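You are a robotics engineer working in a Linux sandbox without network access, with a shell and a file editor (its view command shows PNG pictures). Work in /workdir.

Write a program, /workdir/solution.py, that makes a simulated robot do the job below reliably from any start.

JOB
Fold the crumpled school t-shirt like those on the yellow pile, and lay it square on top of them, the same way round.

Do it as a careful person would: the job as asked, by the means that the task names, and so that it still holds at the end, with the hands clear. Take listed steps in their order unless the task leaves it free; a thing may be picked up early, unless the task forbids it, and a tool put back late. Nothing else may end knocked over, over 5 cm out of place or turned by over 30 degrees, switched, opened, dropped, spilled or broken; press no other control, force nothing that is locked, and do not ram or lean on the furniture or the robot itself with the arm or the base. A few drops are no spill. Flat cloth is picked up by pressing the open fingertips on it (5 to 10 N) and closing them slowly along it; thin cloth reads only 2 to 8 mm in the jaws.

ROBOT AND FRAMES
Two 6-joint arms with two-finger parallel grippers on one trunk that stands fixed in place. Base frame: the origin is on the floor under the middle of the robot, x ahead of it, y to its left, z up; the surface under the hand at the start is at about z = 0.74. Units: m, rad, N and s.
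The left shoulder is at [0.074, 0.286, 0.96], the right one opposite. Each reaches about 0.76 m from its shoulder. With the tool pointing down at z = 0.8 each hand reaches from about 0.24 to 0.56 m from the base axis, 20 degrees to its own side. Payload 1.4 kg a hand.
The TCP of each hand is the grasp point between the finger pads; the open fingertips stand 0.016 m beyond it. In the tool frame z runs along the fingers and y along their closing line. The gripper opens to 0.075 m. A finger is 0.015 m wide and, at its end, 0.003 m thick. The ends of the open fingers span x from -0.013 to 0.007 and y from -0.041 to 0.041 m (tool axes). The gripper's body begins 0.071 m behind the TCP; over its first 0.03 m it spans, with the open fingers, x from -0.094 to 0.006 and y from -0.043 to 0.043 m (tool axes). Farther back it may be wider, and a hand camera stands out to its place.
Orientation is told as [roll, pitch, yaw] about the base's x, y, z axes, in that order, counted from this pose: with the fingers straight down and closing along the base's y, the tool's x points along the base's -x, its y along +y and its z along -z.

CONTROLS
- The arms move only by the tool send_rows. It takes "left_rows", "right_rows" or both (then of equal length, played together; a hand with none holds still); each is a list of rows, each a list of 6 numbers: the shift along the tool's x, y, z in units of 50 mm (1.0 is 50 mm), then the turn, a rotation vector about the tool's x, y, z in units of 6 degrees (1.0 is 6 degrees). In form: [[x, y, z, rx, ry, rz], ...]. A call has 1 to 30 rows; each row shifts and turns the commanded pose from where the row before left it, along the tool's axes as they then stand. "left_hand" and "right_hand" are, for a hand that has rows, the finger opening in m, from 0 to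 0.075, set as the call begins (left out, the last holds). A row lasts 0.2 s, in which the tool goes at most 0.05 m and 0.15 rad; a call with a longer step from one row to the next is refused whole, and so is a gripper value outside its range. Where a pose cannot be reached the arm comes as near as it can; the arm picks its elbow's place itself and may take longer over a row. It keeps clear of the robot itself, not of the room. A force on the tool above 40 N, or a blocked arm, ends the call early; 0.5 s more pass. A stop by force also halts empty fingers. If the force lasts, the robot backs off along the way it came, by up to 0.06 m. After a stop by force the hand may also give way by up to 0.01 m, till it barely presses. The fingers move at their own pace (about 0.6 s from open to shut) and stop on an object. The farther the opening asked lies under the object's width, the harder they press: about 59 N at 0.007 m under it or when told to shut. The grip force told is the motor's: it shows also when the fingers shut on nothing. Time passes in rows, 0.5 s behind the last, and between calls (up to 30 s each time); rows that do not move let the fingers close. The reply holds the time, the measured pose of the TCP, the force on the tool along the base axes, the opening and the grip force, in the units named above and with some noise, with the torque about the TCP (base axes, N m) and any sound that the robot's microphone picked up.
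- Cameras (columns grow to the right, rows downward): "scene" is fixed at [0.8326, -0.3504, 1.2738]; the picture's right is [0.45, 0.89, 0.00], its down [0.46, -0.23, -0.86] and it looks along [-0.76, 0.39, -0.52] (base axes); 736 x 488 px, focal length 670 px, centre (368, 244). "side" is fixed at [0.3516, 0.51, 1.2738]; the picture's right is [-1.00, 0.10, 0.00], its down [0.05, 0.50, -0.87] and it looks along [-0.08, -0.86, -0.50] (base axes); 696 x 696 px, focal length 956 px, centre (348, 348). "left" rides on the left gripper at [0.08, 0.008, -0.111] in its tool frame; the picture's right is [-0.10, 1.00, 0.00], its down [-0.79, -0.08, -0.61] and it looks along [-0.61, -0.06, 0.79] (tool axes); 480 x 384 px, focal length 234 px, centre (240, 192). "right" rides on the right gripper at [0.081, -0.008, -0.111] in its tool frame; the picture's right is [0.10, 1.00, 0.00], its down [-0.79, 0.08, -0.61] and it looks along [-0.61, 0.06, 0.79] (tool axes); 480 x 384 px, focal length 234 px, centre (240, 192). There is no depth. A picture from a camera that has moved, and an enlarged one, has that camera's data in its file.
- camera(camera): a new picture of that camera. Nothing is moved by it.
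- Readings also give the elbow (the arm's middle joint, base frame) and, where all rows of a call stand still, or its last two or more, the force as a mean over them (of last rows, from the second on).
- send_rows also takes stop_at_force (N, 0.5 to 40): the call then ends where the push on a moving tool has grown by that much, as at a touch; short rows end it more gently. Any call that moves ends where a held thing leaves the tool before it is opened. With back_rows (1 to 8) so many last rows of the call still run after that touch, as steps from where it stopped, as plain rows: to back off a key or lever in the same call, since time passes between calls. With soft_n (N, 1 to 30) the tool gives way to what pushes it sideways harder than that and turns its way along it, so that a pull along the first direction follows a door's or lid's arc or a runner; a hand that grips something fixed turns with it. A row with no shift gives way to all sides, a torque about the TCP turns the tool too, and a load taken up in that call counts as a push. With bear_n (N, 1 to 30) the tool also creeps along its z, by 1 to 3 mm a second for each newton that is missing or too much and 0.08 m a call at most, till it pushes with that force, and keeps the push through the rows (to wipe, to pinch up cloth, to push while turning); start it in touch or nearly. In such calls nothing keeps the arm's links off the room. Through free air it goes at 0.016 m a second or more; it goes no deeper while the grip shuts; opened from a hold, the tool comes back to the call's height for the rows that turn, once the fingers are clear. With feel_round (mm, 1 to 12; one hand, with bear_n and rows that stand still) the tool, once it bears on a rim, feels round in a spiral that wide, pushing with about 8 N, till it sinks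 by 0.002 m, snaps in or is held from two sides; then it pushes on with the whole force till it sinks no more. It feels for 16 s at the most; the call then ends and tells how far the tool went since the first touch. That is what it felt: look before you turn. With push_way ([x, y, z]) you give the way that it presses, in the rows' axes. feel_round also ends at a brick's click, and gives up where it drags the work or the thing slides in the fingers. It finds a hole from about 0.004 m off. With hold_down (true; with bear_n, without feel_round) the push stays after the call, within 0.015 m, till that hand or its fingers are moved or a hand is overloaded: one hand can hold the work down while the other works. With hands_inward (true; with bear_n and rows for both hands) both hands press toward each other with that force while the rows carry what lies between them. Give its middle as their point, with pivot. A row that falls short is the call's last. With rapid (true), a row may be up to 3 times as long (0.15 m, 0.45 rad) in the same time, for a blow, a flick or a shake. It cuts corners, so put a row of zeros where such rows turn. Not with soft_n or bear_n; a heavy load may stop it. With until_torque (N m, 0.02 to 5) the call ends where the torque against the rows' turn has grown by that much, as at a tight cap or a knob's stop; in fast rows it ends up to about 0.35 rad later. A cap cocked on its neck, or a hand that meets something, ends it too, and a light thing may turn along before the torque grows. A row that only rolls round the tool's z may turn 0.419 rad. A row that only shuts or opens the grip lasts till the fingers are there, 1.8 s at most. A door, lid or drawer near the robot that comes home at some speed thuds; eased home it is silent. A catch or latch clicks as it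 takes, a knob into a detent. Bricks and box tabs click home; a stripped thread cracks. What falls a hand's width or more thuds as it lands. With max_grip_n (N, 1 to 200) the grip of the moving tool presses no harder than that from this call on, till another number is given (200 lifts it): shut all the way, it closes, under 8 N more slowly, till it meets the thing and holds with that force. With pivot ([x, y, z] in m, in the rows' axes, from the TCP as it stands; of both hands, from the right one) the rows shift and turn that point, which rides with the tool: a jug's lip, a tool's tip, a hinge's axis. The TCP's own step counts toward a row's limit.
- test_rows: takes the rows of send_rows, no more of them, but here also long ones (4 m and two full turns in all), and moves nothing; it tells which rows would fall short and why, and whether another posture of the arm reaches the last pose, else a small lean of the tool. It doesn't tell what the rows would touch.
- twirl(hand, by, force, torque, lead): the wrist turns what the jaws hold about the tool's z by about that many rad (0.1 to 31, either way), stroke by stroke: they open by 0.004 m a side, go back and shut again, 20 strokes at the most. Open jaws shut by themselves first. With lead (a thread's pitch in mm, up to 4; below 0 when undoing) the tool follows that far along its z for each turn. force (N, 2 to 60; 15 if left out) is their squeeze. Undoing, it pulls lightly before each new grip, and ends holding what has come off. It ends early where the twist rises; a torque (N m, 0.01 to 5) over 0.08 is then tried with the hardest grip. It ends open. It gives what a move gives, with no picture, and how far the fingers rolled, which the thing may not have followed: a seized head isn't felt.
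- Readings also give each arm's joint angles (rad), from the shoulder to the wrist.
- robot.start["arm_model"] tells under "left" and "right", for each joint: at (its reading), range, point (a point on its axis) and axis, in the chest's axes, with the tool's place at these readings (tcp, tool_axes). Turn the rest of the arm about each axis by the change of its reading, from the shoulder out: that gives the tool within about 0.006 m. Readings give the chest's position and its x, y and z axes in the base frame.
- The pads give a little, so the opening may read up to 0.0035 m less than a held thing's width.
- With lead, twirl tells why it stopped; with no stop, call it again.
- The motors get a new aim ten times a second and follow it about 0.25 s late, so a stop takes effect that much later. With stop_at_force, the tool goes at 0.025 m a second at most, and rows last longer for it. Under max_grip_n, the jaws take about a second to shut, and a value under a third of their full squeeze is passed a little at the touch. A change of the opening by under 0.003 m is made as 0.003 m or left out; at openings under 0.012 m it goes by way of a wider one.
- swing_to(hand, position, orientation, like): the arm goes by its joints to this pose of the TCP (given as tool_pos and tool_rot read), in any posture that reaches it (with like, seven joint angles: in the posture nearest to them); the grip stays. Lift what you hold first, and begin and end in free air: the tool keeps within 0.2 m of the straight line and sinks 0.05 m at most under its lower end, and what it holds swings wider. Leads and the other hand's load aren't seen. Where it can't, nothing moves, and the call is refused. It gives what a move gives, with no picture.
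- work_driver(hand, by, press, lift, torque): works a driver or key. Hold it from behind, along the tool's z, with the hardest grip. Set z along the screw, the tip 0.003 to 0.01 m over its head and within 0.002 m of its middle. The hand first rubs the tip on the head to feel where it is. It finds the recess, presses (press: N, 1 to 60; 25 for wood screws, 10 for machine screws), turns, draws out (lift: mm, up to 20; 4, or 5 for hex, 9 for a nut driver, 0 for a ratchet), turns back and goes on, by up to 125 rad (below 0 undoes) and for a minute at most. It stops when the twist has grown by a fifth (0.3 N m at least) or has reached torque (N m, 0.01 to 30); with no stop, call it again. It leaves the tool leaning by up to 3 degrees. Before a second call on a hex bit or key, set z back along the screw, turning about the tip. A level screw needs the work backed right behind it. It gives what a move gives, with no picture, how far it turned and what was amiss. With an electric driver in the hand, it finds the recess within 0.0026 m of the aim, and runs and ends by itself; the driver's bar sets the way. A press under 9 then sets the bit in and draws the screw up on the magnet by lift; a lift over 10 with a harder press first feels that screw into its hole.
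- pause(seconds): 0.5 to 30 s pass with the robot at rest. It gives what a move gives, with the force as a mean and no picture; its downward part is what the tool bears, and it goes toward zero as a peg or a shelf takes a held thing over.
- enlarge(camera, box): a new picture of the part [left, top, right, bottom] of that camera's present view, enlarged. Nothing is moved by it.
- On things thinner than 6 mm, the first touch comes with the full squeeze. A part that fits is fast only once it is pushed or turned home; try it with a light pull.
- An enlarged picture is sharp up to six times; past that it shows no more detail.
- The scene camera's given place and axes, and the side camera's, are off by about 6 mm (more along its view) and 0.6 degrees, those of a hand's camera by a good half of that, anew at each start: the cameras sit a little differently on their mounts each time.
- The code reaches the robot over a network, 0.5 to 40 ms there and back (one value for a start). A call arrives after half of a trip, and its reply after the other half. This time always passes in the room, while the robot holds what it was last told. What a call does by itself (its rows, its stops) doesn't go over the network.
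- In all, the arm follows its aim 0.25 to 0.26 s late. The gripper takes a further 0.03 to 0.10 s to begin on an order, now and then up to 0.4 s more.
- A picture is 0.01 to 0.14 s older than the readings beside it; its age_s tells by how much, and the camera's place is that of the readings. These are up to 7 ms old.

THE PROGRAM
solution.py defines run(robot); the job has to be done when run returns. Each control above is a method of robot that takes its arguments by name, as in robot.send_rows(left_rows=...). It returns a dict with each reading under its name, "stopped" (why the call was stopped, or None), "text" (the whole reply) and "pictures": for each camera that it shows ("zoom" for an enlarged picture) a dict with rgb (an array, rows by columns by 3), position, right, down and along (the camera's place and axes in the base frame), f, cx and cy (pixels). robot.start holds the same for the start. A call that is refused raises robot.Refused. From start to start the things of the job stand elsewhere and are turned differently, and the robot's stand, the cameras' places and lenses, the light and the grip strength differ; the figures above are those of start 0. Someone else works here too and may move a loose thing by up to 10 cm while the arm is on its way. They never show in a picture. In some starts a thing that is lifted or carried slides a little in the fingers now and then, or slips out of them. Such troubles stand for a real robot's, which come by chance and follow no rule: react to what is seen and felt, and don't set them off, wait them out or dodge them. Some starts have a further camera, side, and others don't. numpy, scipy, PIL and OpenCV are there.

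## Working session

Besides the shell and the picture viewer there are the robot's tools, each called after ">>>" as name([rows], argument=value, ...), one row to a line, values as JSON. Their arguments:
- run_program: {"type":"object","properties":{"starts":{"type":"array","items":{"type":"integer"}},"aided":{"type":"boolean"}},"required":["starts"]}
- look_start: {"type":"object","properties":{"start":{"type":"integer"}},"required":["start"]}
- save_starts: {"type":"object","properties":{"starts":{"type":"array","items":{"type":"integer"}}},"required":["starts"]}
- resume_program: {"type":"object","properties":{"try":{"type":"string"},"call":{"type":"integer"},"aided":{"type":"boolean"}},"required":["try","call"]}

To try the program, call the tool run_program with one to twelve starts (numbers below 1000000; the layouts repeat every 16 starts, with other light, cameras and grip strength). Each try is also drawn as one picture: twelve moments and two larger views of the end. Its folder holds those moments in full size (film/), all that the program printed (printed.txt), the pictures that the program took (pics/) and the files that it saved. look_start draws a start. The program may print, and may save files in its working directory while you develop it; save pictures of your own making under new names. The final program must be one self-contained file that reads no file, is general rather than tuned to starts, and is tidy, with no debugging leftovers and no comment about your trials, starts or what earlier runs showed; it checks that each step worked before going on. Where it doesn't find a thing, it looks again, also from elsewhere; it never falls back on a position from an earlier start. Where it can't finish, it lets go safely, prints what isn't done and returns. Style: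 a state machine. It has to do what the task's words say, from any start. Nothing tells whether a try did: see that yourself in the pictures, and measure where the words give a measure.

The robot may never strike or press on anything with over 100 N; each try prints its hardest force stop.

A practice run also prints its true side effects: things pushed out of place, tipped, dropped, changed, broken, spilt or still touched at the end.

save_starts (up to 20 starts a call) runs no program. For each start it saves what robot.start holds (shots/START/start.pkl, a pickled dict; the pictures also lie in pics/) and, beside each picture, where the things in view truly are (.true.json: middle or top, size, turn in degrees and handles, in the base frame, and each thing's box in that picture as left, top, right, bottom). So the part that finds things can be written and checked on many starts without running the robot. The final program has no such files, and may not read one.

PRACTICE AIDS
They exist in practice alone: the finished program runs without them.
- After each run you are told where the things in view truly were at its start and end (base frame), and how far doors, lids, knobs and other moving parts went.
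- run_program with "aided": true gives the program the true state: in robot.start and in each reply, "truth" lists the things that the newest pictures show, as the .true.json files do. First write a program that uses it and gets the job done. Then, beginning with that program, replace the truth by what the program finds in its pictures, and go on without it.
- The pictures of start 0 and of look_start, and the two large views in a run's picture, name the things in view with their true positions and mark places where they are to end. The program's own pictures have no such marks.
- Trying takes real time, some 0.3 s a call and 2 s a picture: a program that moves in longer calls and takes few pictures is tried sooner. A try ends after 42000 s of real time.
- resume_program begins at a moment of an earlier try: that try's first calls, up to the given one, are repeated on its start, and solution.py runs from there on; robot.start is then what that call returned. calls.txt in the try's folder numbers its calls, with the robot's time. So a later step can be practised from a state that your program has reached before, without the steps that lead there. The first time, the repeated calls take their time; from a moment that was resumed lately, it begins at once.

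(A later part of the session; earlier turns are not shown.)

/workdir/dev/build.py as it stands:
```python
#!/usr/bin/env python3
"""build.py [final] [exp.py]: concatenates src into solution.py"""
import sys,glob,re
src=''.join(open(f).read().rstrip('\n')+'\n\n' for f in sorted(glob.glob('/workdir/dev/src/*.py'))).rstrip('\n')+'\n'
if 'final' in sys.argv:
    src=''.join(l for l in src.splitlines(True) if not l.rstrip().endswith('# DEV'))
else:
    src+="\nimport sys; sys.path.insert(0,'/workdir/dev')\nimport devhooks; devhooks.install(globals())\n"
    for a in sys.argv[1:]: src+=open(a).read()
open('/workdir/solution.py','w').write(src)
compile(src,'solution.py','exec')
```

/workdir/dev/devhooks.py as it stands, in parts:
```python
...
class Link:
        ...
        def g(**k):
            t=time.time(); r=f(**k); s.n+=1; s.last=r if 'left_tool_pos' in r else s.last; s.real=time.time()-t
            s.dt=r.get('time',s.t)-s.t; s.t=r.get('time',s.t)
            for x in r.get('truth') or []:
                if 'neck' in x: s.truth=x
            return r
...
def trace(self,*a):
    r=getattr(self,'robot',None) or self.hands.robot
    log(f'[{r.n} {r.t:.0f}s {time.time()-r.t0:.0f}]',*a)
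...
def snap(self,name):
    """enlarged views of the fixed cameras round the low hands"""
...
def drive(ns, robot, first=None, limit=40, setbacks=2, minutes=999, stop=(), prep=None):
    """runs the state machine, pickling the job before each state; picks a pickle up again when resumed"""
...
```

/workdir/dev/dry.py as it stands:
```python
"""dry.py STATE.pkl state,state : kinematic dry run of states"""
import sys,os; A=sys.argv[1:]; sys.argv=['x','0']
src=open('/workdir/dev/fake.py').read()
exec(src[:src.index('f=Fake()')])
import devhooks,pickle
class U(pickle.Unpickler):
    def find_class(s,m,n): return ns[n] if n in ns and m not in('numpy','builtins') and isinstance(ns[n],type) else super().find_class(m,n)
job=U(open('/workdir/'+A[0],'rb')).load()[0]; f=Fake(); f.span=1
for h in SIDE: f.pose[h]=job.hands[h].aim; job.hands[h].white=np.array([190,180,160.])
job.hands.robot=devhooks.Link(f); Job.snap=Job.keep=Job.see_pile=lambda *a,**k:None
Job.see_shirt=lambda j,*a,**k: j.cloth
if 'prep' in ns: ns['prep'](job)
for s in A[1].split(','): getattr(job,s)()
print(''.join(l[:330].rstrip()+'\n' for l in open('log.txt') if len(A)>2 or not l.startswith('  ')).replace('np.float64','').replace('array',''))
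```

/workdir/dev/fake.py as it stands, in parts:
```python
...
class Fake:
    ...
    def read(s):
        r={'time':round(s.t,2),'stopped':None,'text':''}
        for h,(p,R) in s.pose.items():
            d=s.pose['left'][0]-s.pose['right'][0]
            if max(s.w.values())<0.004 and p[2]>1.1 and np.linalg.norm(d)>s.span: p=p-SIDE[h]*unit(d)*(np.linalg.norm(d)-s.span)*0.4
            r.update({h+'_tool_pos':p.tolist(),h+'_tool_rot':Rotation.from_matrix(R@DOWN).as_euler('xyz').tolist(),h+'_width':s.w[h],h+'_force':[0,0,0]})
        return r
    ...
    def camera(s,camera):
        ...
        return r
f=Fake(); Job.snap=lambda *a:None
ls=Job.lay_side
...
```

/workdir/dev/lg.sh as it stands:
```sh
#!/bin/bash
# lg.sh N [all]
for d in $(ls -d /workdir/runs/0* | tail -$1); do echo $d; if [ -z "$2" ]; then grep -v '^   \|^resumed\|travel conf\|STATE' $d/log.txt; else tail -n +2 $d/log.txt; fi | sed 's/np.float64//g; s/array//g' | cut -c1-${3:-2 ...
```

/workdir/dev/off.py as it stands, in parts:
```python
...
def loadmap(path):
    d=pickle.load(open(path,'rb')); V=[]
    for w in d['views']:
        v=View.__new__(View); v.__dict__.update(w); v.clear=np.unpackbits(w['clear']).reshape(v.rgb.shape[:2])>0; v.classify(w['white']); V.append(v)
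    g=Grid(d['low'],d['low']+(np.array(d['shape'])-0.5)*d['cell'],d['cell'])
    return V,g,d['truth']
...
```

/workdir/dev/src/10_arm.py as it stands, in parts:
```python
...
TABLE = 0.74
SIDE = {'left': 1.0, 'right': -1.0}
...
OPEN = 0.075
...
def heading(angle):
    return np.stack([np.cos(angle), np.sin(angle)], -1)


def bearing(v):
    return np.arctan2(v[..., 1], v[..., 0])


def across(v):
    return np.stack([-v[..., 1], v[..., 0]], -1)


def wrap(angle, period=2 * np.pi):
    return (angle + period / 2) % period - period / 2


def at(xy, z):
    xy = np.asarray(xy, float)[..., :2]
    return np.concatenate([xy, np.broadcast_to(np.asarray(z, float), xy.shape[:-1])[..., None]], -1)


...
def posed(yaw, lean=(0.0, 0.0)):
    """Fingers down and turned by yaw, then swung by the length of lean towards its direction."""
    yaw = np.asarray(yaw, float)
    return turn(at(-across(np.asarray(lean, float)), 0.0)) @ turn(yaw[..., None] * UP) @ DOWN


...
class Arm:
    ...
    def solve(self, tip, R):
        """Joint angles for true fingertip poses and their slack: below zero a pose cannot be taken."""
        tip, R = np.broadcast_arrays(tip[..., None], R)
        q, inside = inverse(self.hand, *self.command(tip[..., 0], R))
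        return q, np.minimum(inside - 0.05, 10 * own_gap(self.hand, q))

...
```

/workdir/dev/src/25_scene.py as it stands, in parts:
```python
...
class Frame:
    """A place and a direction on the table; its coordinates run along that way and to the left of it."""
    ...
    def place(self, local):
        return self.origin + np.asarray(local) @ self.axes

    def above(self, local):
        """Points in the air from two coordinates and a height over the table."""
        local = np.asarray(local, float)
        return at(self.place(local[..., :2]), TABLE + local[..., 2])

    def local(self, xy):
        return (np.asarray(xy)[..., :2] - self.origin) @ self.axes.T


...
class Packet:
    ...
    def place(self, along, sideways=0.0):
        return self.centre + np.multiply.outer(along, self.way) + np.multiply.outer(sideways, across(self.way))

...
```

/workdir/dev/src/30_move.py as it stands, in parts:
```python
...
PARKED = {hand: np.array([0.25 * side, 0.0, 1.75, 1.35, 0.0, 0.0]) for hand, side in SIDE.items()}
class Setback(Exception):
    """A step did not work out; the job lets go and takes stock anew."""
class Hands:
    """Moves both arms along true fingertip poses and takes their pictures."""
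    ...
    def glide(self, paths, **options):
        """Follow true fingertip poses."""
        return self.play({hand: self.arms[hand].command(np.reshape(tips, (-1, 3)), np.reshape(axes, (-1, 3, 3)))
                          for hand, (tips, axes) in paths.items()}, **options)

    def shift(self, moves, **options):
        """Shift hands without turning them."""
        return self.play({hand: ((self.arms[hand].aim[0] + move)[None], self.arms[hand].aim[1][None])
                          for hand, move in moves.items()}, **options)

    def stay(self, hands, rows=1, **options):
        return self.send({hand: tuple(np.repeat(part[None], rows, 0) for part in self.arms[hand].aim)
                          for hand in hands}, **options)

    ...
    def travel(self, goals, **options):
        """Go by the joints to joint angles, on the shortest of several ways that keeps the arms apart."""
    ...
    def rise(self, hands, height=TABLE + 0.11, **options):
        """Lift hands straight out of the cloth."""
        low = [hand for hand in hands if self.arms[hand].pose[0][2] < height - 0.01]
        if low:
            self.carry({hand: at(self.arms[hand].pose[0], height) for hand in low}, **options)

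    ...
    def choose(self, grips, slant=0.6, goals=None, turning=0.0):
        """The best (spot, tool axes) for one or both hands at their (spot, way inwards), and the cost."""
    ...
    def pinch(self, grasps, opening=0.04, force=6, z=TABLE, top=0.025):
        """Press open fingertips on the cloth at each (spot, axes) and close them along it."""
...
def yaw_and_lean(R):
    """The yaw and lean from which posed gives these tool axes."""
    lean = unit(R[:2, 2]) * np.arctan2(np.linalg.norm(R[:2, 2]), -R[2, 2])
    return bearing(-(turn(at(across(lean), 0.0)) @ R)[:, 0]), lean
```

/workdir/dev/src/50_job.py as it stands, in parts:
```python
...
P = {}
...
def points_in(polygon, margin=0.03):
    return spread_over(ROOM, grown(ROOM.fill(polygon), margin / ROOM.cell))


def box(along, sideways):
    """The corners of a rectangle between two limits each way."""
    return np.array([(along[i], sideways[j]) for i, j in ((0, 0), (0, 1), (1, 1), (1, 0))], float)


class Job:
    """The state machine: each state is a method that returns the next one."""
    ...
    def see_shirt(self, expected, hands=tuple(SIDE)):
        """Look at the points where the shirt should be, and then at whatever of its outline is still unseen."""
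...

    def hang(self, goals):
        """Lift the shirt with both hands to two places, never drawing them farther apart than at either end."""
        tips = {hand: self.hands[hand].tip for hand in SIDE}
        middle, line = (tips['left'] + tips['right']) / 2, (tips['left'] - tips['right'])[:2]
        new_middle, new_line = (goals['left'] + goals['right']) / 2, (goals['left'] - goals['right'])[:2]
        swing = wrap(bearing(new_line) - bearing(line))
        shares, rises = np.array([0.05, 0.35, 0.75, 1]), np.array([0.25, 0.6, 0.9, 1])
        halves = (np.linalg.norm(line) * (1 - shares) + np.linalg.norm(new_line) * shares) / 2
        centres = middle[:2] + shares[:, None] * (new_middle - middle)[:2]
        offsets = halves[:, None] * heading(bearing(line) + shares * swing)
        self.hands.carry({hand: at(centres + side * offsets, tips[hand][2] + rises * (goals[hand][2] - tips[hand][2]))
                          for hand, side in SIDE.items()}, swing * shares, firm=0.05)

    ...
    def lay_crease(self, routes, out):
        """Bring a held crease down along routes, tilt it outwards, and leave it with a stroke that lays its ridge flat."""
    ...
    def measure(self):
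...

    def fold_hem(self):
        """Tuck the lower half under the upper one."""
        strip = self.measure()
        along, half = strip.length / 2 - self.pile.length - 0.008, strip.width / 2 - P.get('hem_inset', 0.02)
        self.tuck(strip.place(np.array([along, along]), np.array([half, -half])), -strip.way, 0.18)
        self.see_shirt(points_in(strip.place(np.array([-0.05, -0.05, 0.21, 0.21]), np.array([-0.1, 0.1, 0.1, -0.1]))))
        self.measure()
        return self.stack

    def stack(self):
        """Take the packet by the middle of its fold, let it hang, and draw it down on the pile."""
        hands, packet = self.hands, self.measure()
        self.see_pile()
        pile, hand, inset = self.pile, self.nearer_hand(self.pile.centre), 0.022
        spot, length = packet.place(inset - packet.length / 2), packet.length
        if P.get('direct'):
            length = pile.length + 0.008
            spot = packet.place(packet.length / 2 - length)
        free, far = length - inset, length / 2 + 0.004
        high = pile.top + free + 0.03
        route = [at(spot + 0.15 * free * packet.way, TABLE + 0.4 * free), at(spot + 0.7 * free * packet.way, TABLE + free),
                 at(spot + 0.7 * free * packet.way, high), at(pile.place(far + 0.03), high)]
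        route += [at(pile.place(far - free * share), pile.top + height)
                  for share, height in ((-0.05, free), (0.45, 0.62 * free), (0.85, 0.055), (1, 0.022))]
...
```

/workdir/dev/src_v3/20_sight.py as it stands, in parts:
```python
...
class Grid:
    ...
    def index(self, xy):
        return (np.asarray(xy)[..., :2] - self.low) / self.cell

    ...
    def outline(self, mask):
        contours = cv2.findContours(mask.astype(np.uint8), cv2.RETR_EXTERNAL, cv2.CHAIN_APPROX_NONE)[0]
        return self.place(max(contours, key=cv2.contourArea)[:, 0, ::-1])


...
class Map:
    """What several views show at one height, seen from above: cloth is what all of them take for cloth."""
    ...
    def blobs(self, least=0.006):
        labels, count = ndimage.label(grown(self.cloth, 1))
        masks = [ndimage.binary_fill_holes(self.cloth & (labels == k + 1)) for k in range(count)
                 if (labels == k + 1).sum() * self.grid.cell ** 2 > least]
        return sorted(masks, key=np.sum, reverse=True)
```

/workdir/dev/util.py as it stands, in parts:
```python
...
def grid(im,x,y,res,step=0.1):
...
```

View /tmp/v.png

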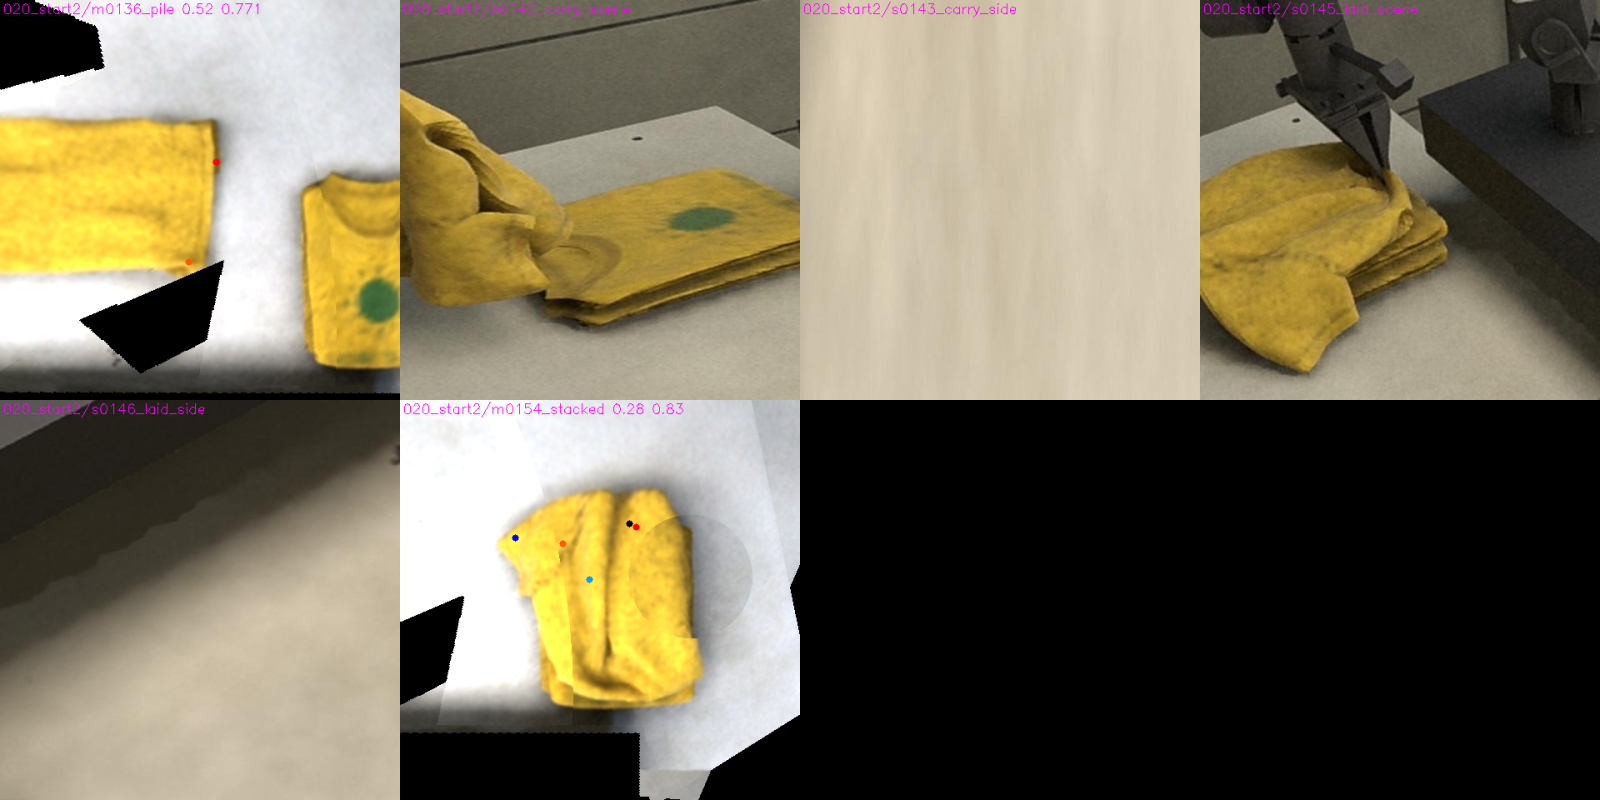

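View /workdir/runs/020_start2/film.png

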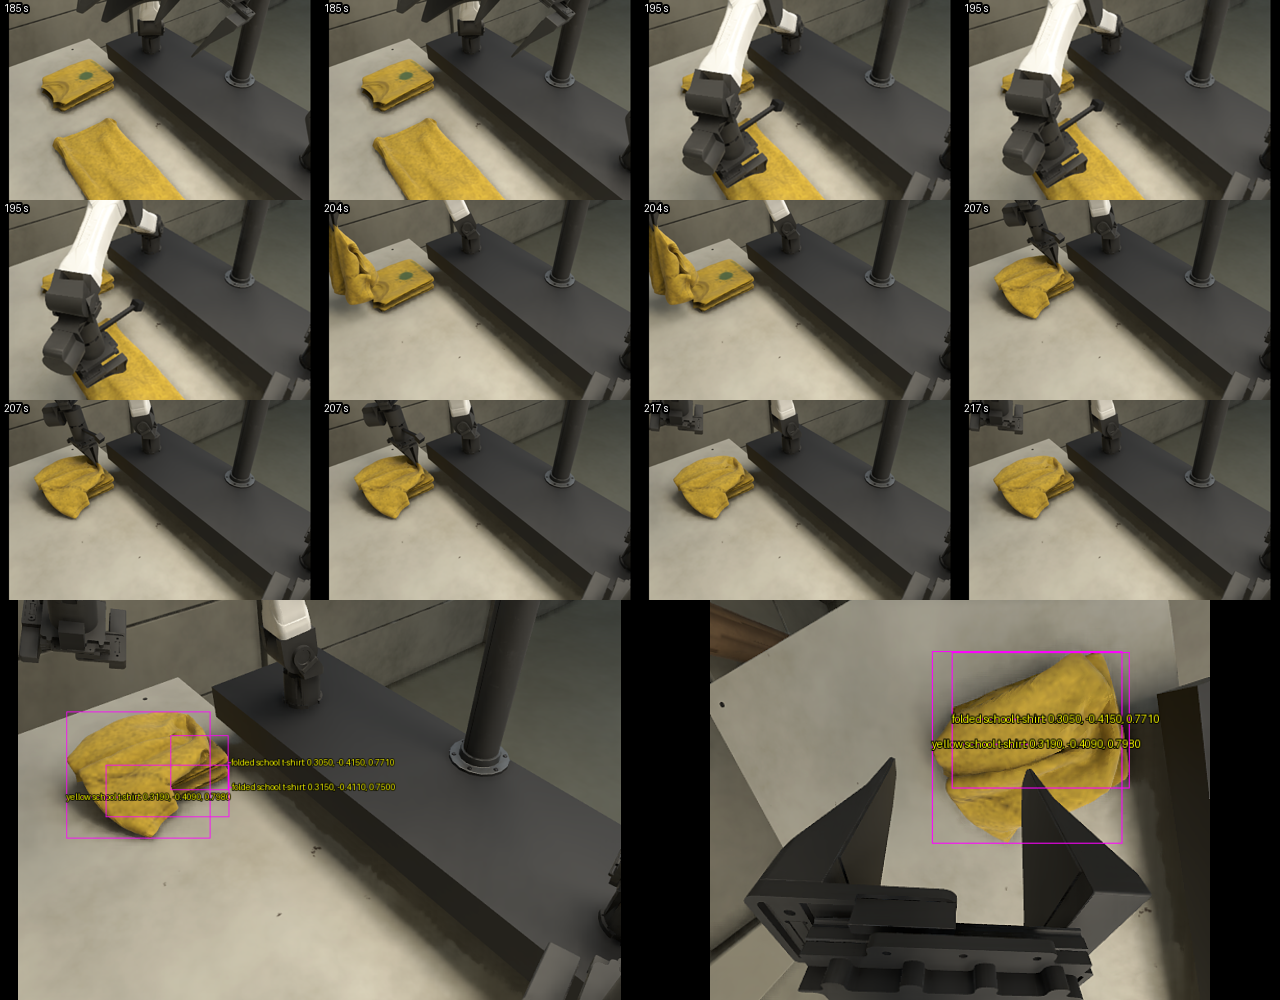

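```bash
cd /workdir; dev/lg.sh 1 all | grep '^   ' | cut -c1-200 | tail -12
```

```text
   135 190.2s dt1.8 real5 r n5 tip[ 0.366 -0.441  0.99 ] lag[ 4. -2.  3.] F[-0.8, -0.9, 0.6] w0.075 ['rapid', 'right_hand'] 
   137 194.8s dt4.6 real13 l n12 tip[0.297 0.358 0.98 ] lag[ 3.  1. -1.] F[3.2, -0.4, 2.4] w0.0746 | r n12 tip[ 0.389 -0.012  0.807] lag[ 1.  3. -3.] F[-5.6, -4.0, 0.1] w0.0602 ['rapid', 'right_hand']
   138 196.0s dt1.2 real36 r n3 tip[ 0.386 -0.015  0.745] lag[-2. -0. -0.] F[-4.3, -2.8, 1.1] w0.0602 [] 
   139 196.9s dt0.9 real58 r n2 tip[ 0.386 -0.015  0.743] lag[-2.  0. -2.] F[-0.5, 0.0, 5.8] w0.0602 ['bear_n'] 
   140 199.1s dt2.2 real141 r n1 tip[ 0.383 -0.013  0.743] lag[-5.  1.  6.] F[3.7, 1.6, 4.7] w0.0036 ['max_grip_n', 'right_hand'] 
   141 203.8s dt4.7 real257 r n21 tip[ 0.438 -0.417  1.009] lag[-4. -2.  2.] F[-5.0, 1.9, -3.7] w0.0036 [] 
   144 207.3s dt3.5 real189 r n14 tip[ 0.219 -0.414  0.797] lag[ 6.  4. -2.] F[-0.5, 2.0, 0.3] w0.0036 [] 
   147 208.4s dt1.1 real48 r n1 tip[ 0.216 -0.414  0.797] lag[ 1.  3. -1.] F[-0.9, 1.1, -0.7] w0.0245 ['right_hand'] 
   148 210.1s dt1.7 real42 r n5 tip[ 0.213 -0.417  0.896] lag[-0.  2. -3.] F[1.6, -1.6, 1.4] w0.0245 [] 
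   149 213.5s dt3.4 real11 r n14 tip[ 0.352 -0.37   1.134] lag[1. 3. 2.] F[-1.8, -0.8, -2.8] w0.0746 ['rapid', 'right_hand'] 
   151 214.9s dt1.4 real5 r n3 tip[ 0.334 -0.259  1.106] lag[ 0. -1.  5.] F[1.5, 0.7, 1.8] w0.0746 ['rapid', 'right_hand'] 
   153 216.7s dt1.8 real5 r n5 tip[ 0.362 -0.437  0.991] lag[-0.  2.  4.] F[-3.0, -0.5, 0.4] w0.0746 ['rapid', 'right_hand'] 
```

```bash
cd /workdir
cat > dev/exp4.py <<'E'
def run(robot):
    def push(job):
        H=job.hands; pile=job.pile; hand='right'; L=H.robot
        def tr(n):
            r=L.camera(camera='scene'); job.trace(n,[(x.get('middle'),x.get('turn'),x.get('size')) if 0 else {k:v for k,v in x.items() if k!='box'} for x in r['truth'] if 'folded' in x['name']])
        tr('before')
        d=np.array([0,1.]); R=posed(bearing(-d),d*0.3)
        p=pile.centre-d*0.135
        H.travel({hand:H[hand].solve(at(p,TABLE+0.1),R)[0],'left':PARKED['left']},grip={hand:OPEN})
        H.glide({hand:([at(p,TABLE+0.011)],[R])},step=0.03)
        H.glide({hand:([at(p+d*0.07,TABLE+0.011)],[R])},step=0.02,touching=True)
        tr('pushed')
        H.glide({hand:([at(p+d*0.04,TABLE+0.011),at(p+d*0.04,TABLE+0.12)],[R,R])},step=0.04)
        R=posed(np.pi/2); p=pile.centre+d*0.03
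        H.glide({hand:([at(p,TABLE+0.12),at(p,pile.top+0.008)],[R,R])},step=0.04,touching=True)
        H.stay([hand],3,bear_n=5,touching=True)
        a=H[hand]; a.aim=at(a.aim[0],a.read[0][2]-0.004),a.aim[1]
        H.shift({hand:np.array([0,-0.07,0])},step=0.015,touching=True)
        tr('dragged')
        H.rise([hand],0.9)
    Job.push=push
    devhooks.drive(globals(),robot,'push',limit=1,setbacks=0)
E
python dev/build.py dev/exp4.py
```

```text
(no output)
```

>>> resume_program(try="018_start2", call=130, aided=true)

```text
start 2: the program ran to its end; ended at 202 s after 11 calls; force stops 0; side effects: none; picture: runs/021_start2/film.png
truly, at the start (base frame, m): yellow school t-shirt middle [0.399, -0.026, 0.77], its own corners (two of the hem, then the upper outer ends) [[0.363, -0.026, 0.741], [0.353, 0.032, 0.742], [0.347, -0.009, 0.763], [0.432, -0.014, 0.741]], the middle of its top edge [0.411, 0.046, 0.743], 21% lying open; folded school t-shirt middle [0.305, -0.415, 0.771], turned -89.0 degrees; folded school t-shirt middle [0.315, -0.411, 0.75], turned -91.0 degrees
truly, at the end (base frame, m): yellow school t-shirt middle [0.393, 0.011, 0.749], its own corners (two of the hem, then the upper outer ends) [[0.431, -0.221, 0.742], [0.311, -0.188, 0.742], [0.413, 0.102, 0.741], [0.434, 0.114, 0.741]], the middle of its top edge [0.408, 0.205, 0.742], 52% lying open; folded school t-shirt middle [0.304, -0.386, 0.771], turned -87.0 degrees; folded school t-shirt middle [0.317, -0.382, 0.75], turned -89.0 degrees
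```

```bash
cd /workdir; dev/lg.sh 1 all 520
```

```text
/workdir/runs/021_start2
[130 185s 0] STATE push
[131 185s 1] before []
   132 188.6s dt3.7 real11 l n15 tip[0.297 0.357 0.98 ] lag[ 2.  1. -1.] F[2.1, 0.0, 1.6] w0.0746 | r n15 tip[ 0.302 -0.55   0.837] lag[ 3.  2. -3.] F[-2.8, 4.2, -0.4] w0.075 ['rapid', 'right_hand'] 
   133 189.7s dt1.1 real4 r n3 tip[ 0.304 -0.553  0.752] lag[ 5. -2.  1.] F[-0.4, -0.1, 1.6] w0.075 [] 
   134 191.1s dt1.4 real6 r n4 tip[ 0.297 -0.484  0.748] lag[-2. -2. -3.] F[1.8, -3.1, -2.2] w0.075 [] 
[135 191s 24] pushed [{'name': 'folded school t-shirt', 'centre': [0.304, -0.386, 0.771], 'size': [0.189, 0.229, 0.021], 'yaw': -87.0, 'tilt': 0, 'foot_top_z': [0.761, 0.782]}, {'name': 'folded school t-shirt', 'centre': [0.317, -0.382, 0.75], 'size': [0.189, 0.229, 0.021], 'yaw': -89.0, 'tilt': 0, 'foot_top_z': [0.738, 0.762]}]
   136 192.5s dt1.4 real6 r n4 tip[ 0.299 -0.512  0.858] lag[ 0.  0. -2.] F[-0.4, -0.1, -2.2] w0.075 [] 
   137 197.8s dt5.3 real17 r n24 tip[ 0.297 -0.386  0.791] lag[-1.  0.  3.] F[0.2, -0.2, 1.4] w0.075 [] 
   138 199.0s dt1.2 real4 r n3 tip[ 0.297 -0.386  0.786] lag[-2.  0. -2.] F[0.6, 0.1, 0.7] w0.075 ['bear_n'] 
   139 200.5s dt1.5 real5 r n5 tip[ 0.297 -0.457  0.786] lag[-3.  1.  5.] F[-1.1, 0.7, 0.5] w0.075 [] 
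[140 200s 58] dragged [{'name': 'folded school t-shirt', 'centre': [0.304, -0.386, 0.771], 'size': [0.189, 0.229, 0.021], 'yaw': -87.0, 'tilt': 0, 'foot_top_z': [0.761, 0.782]}, {'name': 'folded school t-shirt', 'centre': [0.317, -0.382, 0.75], 'size': [0.189, 0.229, 0.021], 'yaw': -89.0, 'tilt': 0, 'foot_top_z': [0.738, 0.762]}]
   141 201.9s dt1.4 real5 r n4 tip[ 0.298 -0.454  0.903] lag[-2.  3.  3.] F[1.6, -1.6, -0.2] w0.075 [] 
[141 202s 62] END
```

```bash
cd /workdir; rm -f runs/02[01]_start2/*.key
python - <<'E'
p='dev/src/50_job.py'; s=open(p).read()
a=s.index('    def fold_hem(self'); b=s.index('    def stack(self')
s=s[:a]+'''    def fold_hem(self):
        """Hang the strip from its middle crease, and lay it down with its lower half beneath."""
        hands, strip = self.hands, self.measure()
        length, half = self.pile.length + 0.008, strip.width / 2 - P.get('hem_inset', 0.02)
        target, level = Frame(*P['target']), 0.0
        profile = [(0.135, 0.235), (0.115, 0.195), (0.0, 0.115), (-0.065, 0.055), (0.018 - length / 2, 0.02)]
        routes = {hand: target.above(np.insert(profile, 1, side * half, 1) + (0, 0, level)) for hand, side in SIDE.items()}
        grips = {hand: (strip.place(strip.length / 2 - length, side * half), across(strip.way)) for hand, side in SIDE.items()}
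        grasps, cost = hands.choose(grips, 0.25, {hand: route[-1] for hand, route in routes.items()},
                                    wrap(bearing(target.way) - bearing(strip.way)))
        self.trace('hem fold', round(cost, 2), grasps and [(h, g[0], np.r_[yaw_and_lean(g[1])]) for h, g in grasps.items()])  # DEV
        if cost > 12:
            raise Setback('the middle crease is out of reach')
        hands.pinch(grasps, P.get('hem_opening', 0.045), top=0.04)
        self.hang({hand: route[0] for hand, route in routes.items()}, (0.0, 0.0, 0.5, 1), (0.4, 0.95, 1, 1))
        self.snap('lifted')  # DEV
        self.lay_crease({hand: route[1:] for hand, route in routes.items()}, -target.way)
        self.see_shirt(points_in(target.place(box((-0.11, 0.11), (-0.1, 0.1)))))
        self.frame = target
        self.measure()
        return self.stack

'''+s[b:]
s=s.replace('''    def hang(self, goals):''','''    def hang(self, goals, shares=(0.05, 0.35, 0.75, 1), rises=(0.25, 0.6, 0.9, 1)):''')
s=s.replace('''        shares, rises = np.array([0.05, 0.35, 0.75, 1]), np.array([0.25, 0.6, 0.9, 1])
''','''        shares, rises = np.array(shares), np.array(rises)
''')
open(p,'w').write(s)
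E
cat > dev/exp3.py <<'E'
P['up']=True; P['target']=((0.52,-0.17),(1,0))
def run(robot):
    devhooks.drive(globals(),robot,'fold_hem',limit=1,setbacks=0)
E
python dev/build.py dev/exp3.py; python dev/dry.py runs/018_start2/state_0130_fold_hem.pkl fold_hem all | cut -c1-250
```

```text
[0 0s 0] packet [ 0.388 -0.007] [-0.  1.] 0.4270833333333333 0.17916666666666667 1.000168621667612
[0 0s 0] hem fold 10.15 [('left', ([ 0.318, -0.012]), ([-2.88 ,  0.337,  0.09 ])), ('right', ([ 0.458, -0.012]), ([-0.   ,  0.349,  0.   ]))]
[0 0s 0] travel plan 7 10.1
   1 6.5s dt6.5 real0 l n30 tip[ 0.318 -0.012  0.81 ] lag[ 0. -0.  0.] F[0, 0, 0] w0.045 | r n30 tip[ 0.465 -0.074  0.84 ] lag[ 0. -0.  0.] F[0, 0, 0] w0.045 ['rapid', 'left_hand', 'right_hand']
   2 7.2s dt0.7 real0 l n1 tip[ 0.318 -0.012  0.81 ] lag[ 0. -0.  0.] F[0, 0, 0] w0.045 | r n1 tip[ 0.458 -0.012  0.81 ] lag[ 0. -0.  0.] F[0, 0, 0] w0.045 ['rapid', 'left_hand', 'right_hand']
   3 8.3s dt1.1 real0 l n3 tip[ 0.318 -0.012  0.745] lag[ 0. -0.  0.] F[0, 0, 0] w0.045 | r n3 tip[ 0.458 -0.012  0.745] lag[ 0. -0.  0.] F[0, 0, 0] w0.045 []
   4 9.2s dt0.9 real0 l n2 tip[ 0.318 -0.012  0.745] lag[ 0. -0.  0.] F[0, 0, 0] w0.045 | r n2 tip[ 0.458 -0.012  0.745] lag[ 0. -0.  0.] F[0, 0, 0] w0.045 ['bear_n']
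   5 9.9s dt0.7 real0 l n1 tip[ 0.318 -0.012  0.745] lag[ 0. -0.  6.] F[0, 0, 0] w0.003 | r n1 tip[ 0.458 -0.012  0.745] lag[ 0. -0.  6.] F[0, 0, 0] w0.003 ['max_grip_n', 'left_hand', 'right_hand']
   6 15.0s dt5.1 real0 l n23 tip[ 0.655 -0.1    0.981] lag[ 0. -0.  6.] F[0, 0, 0] w0.003 | r n23 tip[ 0.655 -0.24   0.981] lag[-0.  0.  6.] F[0, 0, 0] w0.003 []
   7 17.7s dt2.7 real0 l n11 tip[ 0.429 -0.1    0.76 ] lag[-0.  0.  0.] F[0, 0, 0] w0.003 | r n11 tip[ 0.429 -0.24   0.76 ] lag[ 0. -0.  0.] F[0, 0, 0] w0.003 []
[7 18s 0]   tilt [([-2.356,  0.777, -0.193]), ([-1.833,  0.   , -0.   ])]
   8 18.4s dt0.7 real0 l n1 tip[ 0.429 -0.1    0.76 ] lag[-0.  0.  0.] F[0, 0, 0] w0.025 | r n1 tip[ 0.429 -0.24   0.76 ] lag[ 0. -0.  0.] F[0, 0, 0] w0.025 ['left_hand', 'right_hand']
   9 19.9s dt1.5 real0 l n5 tip[ 0.404 -0.1    0.85 ] lag[-0.  0.  0.] F[0, 0, 0] w0.025 | r n5 tip[ 0.404 -0.24   0.85 ] lag[ 0. -0.  0.] F[0, 0, 0] w0.025 []
[9 20s 1] packet [ 0.388 -0.007] [-0.  1.] 0.4270833333333333 0.17916666666666667 1.000168621667612
```

```bash
cd /workdir; cat > /tmp/study.py <<'E'
import sys; sys.argv=['x','0']
src=open('/workdir/dev/fake.py').read(); exec(src[:src.index('f=Fake()')])
H=Hands(Fake())
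for ang in (0,30,45,60,75,90,-30,-45,-60,-90):
    print('angle',ang)
    for x in (0.34,0.38,0.42):
        row=[]
        for y in(-0.2,-0.1,0,0.1,0.2):
            F=Frame(np.array([x,y]),heading(np.radians(ang)))
            g,c=H.choose({h:(F.place((0,s*0.078)),across(F.way)) for h,s in SIDE.items()},0.25,{h:np.array([0.28,-0.2+s*0.078]) for h,s in SIDE.items()},-np.radians(ang))
            row.append(f'{c:4.1f} '+(' '.join(f'{np.degrees(yaw_and_lean(g[h][1])[0]):4.0f}/{np.degrees(np.linalg.norm(yaw_and_lean(g[h][1])[1])):2.0f}' for h in SIDE) if g else ' '*15))
        print(x,' | '.join(row))
E
python /tmp/study.py
```

```text
angle 0
0.34  0.6  -90/20  -90/20 |  0.6  -90/15  -90/20 |  0.6  -90/20   90/20 |  0.6  -90/20   90/20 |  0.7  -90/20   90/20
0.38  0.6  -90/15  -90/20 |  0.6  -90/15  -90/20 |  0.6  -90/20   90/20 |  0.6  -90/20   90/20 |  0.7  -90/20   90/20
0.42  0.6  -90/20  -90/20 |  0.6  -90/15  -90/20 |  0.6  -90/20   90/20 |  0.6  -90/20   90/20 |  0.7  -90/20   90/20
angle 30
0.34  0.5  -60/20  -60/20 |  0.5  -60/20  -60/20 |  0.6  -60/20  -60/20 |  0.6  -60/20  120/20 |  0.6  -60/15  -60/20
0.38  0.5  -60/20  -60/20 |  0.5  -60/20  -60/20 |  0.6  -60/20  -60/20 |  0.6  -60/15  -60/20 |  0.8  -60/10  -60/30
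0.42  0.5  -60/20  -60/20 |  0.5  -60/20  -60/20 |  0.6  -60/20  -60/20 |  0.6  -60/15  -60/20 |  1.8  -60/10  -75/25
angle 45
0.34  0.5  -45/15  -45/25 |  0.6  -45/15  -45/25 |  0.6  -45/15  -45/25 |  0.6  -45/15  -45/25 |  1.8  -45/15  -60/25
0.38  0.5  -45/20  -45/20 |  0.5  -45/20  -45/20 |  0.5  -45/20  -45/20 |  0.7  -45/20  135/20 |  5.1  -45/10  105/35
0.42  0.5  -45/20  -45/20 |  0.5  -45/20  -45/20 |  0.6  -45/25  -45/15 |  2.3  -45/40  150/10 |  6.3  -45/ 5  -75/40
angle 60
0.34  1.7  -45/10  -30/25 |  1.7  -45/10  -30/30 |  1.9  -45/10  -30/25 |  5.2  -60/25  150/20 |  6.2  -30/ 0  -60/40
0.38  0.5  -30/20  -30/20 |  0.5  -30/20  -30/20 |  0.7  -30/25  -30/10 |  2.2  -45/30  150/ 0 | 10.9  -30/ 5  105/45
0.42  0.6  -30/30  -30/10 |  0.6  -30/30  -30/10 |  1.0  -30/35  150/ 0 |  5.8  -30/30   -0/35 | 11.2  -30/30   15/40
angle 75
0.34 10.4  -60/15  -15/20 |  6.3  -45/ 0  -30/25 | 10.9  -60/25  -15/10 |  inf                 | 23.3  -45/ 0  105/45
0.38  1.8  -30/15  -15/15 |  1.8  -15/10  -30/15 |  5.7  -45/40  -15/ 0 | 14.9  -45/25   30/20 | 23.0  -45/20   45/35
0.42  0.9  -15/35  -15/ 5 |  1.1  -15/40  -15/ 0 |  2.0  -15/35  150/ 5 |  5.9  -15/35   15/35 | 11.2  -15/30   30/40
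angle 90
0.34 18.3  -60/20   -0/15 | 11.8 -150/15   -0/15 | 15.4 -150/ 5   30/ 0 |  inf                 | 29.2   45/30   60/45
0.38 10.8  -45/30   -0/10 | 11.6 -150/20   15/15 | 11.4 -150/20   15/15 |  inf                 |  inf                
0.42  2.1  -15/35   -0/ 5 |  2.3  -15/40   -0/ 0 |  6.6  -15/40  150/ 0 |  6.9  -15/35   30/30 | 11.6   -0/30   45/45
angle -30
0.34  0.6 -120/20   60/20 |  0.6 -120/20   60/20 |  0.6 -120/20   60/20 |  0.7 -120/20   60/20 |  0.8 -120/10   60/30
0.38  1.2 -120/45   60/ 0 |  0.6 -120/20   60/20 |  0.7 -120/20   60/20 |  0.7 -120/20   60/20 |  0.8 -120/10   60/30
0.42  2.0 -105/40   60/ 5 |  0.7 -120/20   60/20 |  0.7 -120/20   60/20 |  0.7 -120/20   60/20 |  0.8 -120/10   60/30
angle -45
0.34  1.9 -120/35   45/10 |  0.7 -135/25   45/15 |  0.7 -135/25   45/15 |  0.9 -135/15   45/15 |  2.7 -135/15   60/45
0.38  5.2 -105/35   45/10 |  0.7 -135/20   45/20 |  0.7 -135/20   45/20 |  0.8 -135/10   45/30 |  1.9 -120/15   45/25
0.42 10.8  -90/40   45/10 |  2.3 -150/10   45/40 |  0.7 -135/20   45/20 |  0.9 -135/ 5   45/35 |  1.9 -120/10   45/30
angle -60
0.34 11.1 -105/40   30/ 0 |  2.3 -135/35   30/ 0 |  2.4 -135/35   30/ 0 |  4.3   30/30   45/10 |  4.8   30/25   45/10
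0.38 11.0 -105/45   30/ 5 |  2.3 -150/ 0   45/30 |  1.0 -150/ 5   30/25 |  1.9 -135/15   30/25 |  3.8   30/20   30/20
0.42 11.4  -15/40   30/30 |  7.2   -0/35   30/30 |  1.0 -150/ 0   30/35 |  1.9 -135/10   30/30 |  4.2   15/10   30/30
angle -90
0.34 29.4  -60/35  -45/40 |  inf                 | 22.0  -30/ 0  150/ 5 | 20.1  -15/ 5  150/ 5 |  inf                
0.38  inf                 |  inf                 |  inf                 |  inf                 | 16.5  -15/10   45/30
0.42 11.8  -45/45   -0/30 |  8.3  -30/35   15/35 |  6.7 -150/ 0   15/40 |  6.1  -15/ 5   15/40 |  6.0  -15/ 0   15/40
```

```bash
cd /workdir
cat dev/off.py dev/big.py; cat > /tmp/t.py <<'E'
exec(open('/workdir/dev/off.py').read())
for f,o,w in(('018_start2/m0115_first',(0.40,-0.218),(0.0,1)),('018_start2/m0100_laid',(0.2785,-0.1045),(0.918,0.397))):
    ch=loadmap('/workdir/runs/'+f+'.pkl'); ch=ch[0] if isinstance(ch,tuple) else ch
    m=ch.blobs()[0]; F=Frame(o,w); L=F.local(ch.grid.outline(m))
    print(f,(cv2.approxPolyDP(L.astype('f4')[:,None],0.004,True)[:,0]*1000).round().astype(int).tolist())
E
python /tmp/t.py
```

```text
import sys,pickle,time,glob; sys.path.insert(0,'/workdir/dev')
from util import *
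np.set_printoptions(precision=3, suppress=True, linewidth=200)
exec(''.join(open(f).read() for f in sorted(glob.glob('/workdir/dev/src/*.py'))))
def views008(s,pick=(1,2,3,6,9,10,12)):
    L=pickle.load(open(f'/workdir/runs/008_start{s}/log.pkl','rb'))
    L=[l for l in L if l[0] in SIDE][2:]
    arms={h:Arm(h,L[0][2]) for h in SIDE}; V=[]
    for k,(c,p,r,t) in enumerate(L):
        if k//2 in pick:
            for a in arms.values(): a.note(r)
            V.append(View(c,p,arms))
    for h in SIDE:
        w=table_white([v for v in V if v.hand==h])
        for v in V:
            if v.hand==h: v.classify(w)
    return V,arms,L
def loadmap(path):
    d=pickle.load(open(path,'rb')); V=[]
    for w in d['views']:
        v=View.__new__(View); v.__dict__.update(w); v.clear=np.unpackbits(w['clear']).reshape(v.rgb.shape[:2])>0; v.classify(w['white']); V.append(v)
    g=Grid(d['low'],d['low']+(np.array(d['shape'])-0.5)*d['cell'],d['cell'])
    return V,g,d['truth']
def loadstate(path):
    ns=globals()
    class U(pickle.Unpickler):
        def find_class(s,m,n): return ns[n] if n in ns and m not in('numpy','builtins') and isinstance(ns[n],type) else super().find_class(m,n)
    return U(open(path,'rb')).load()[0]
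"""big.py COLS H reach files... : sharp maps of kept states"""
exec(open('/workdir/dev/off.py').read())
def bigmap(f,reach=0.3,cell=0.001,z=0.746,best=False):
    V,g,t=loadmap(f); ch=Map(V,g); b=ch.blobs()
    c=np.array(t['own_corners'])[:,:2].mean(0) if t else g.xy[b[0]].mean(0)
    b=min(b,key=lambda m:np.linalg.norm(g.xy[m].mean(0)-c)); p=g.xy[b]; c=(p.min(0)+p.max(0))/2
    G=around(c,reach,cell); M=Map(V,G,z)
    im=np.ascontiguousarray(np.clip((M.colour*0.98)**1.3*255,0,255).astype('u1'))
    if t:
        for p,col in zip(t['own_corners']+[t['neck']],[(255,0,0),(255,90,0),(0,0,255),(0,160,255),(0,0,0)]): cv2.circle(im,tuple(int(v) for v in G.index(p)[::-1]),4,col,-1)
    im=np.ascontiguousarray(im[::-1,::-1]); cv2.putText(im,f.split('runs/')[-1][:-4]+(f" {t['lies_open']} {t['top_z']}" if t else ''),(3,16),0,0.55,(255,0,255),1); return im
if __name__=='__main__':
    save(tile([bigmap(f,float(sys.argv[3])) for f in sys.argv[4:]],int(sys.argv[1]),int(sys.argv[2])))Traceback (most recent call last):
  File "/tmp/t.py", line 4, in <module>
    m=ch.blobs()[0]; F=Frame(o,w); L=F.local(ch.grid.outline(m))
      ^^^^^^^^
AttributeError: 'list' object has no attribute 'blobs'
```

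```bash
cd /workdir; cat > /tmp/t.py <<'E'
exec(open('/workdir/dev/off.py').read())
for f,o,w in(('018_start2/m0115_first',(0.40,-0.218),(0.0,1)),('018_start2/m0100_laid',(0.2785,-0.1045),(0.918,0.397)),('013_start2/m0087_laid',(0.222,-0.005),(1,0))):
    V,g,t=loadmap('/workdir/runs/'+f+'.pkl'); ch=Map(V,g)
    m=ch.blobs()[0]; F=Frame(o,w); L=F.local(ch.grid.outline(m))
    print(f,(cv2.approxPolyDP(L.astype('f4')[:,None],0.004,True)[:,0]*1000).round().astype(int).tolist(),F.local(np.array(t['own_corners']+[t['neck']])).round(3).tolist())
E
python /tmp/t.py; python dev/big.py 2 760 0.25 runs/018_start2/m0115_first.pkl runs/018_start2/m0130_second.pkl
```

```text
018_start2/m0115_first [[18, 112], [8, 86], [-8, -134], [246, -152], [252, -164], [242, -192], [310, -242], [322, -240], [362, -190], [432, -48], [422, -28], [420, 10], [426, 36], [436, 50], [410, 102], [176, 110], [166, 104], [62, 100], [30, 114]] [[-0.005, -0.143], [0.031, 0.09], [0.321, -0.013], [0.329, -0.244], [0.424, 0.0]]
018_start2/m0100_laid [[-6, 160], [-7, 52], [-2, 45], [-9, -153], [22, -147], [225, -151], [242, -157], [244, -192], [264, -203], [318, -203], [343, -191], [369, -151], [417, -49], [406, 6], [419, 55], [363, 183], [317, 192], [270, 189], [260, 180], [256, 167], [237, 159], [146, 164]] [[-0.001, -0.153], [0.001, 0.153], [0.318, 0.153], [0.328, -0.175], [0.42, -0.0]]
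013_start2/m0087_laid [[-12, -157], [40, -151], [238, -163], [244, -167], [238, -195], [264, -217], [282, -221], [340, -213], [364, -181], [376, -145], [418, -67], [408, -21], [412, 17], [424, 39], [410, 59], [368, 161], [344, 177], [290, 195], [252, 147], [-4, 159], [-2, 81], [-18, -109]] [[-0.004, -0.155], [-0.002, 0.158], [0.303, 0.184], [0.323, -0.193], [0.415, -0.009]]
```

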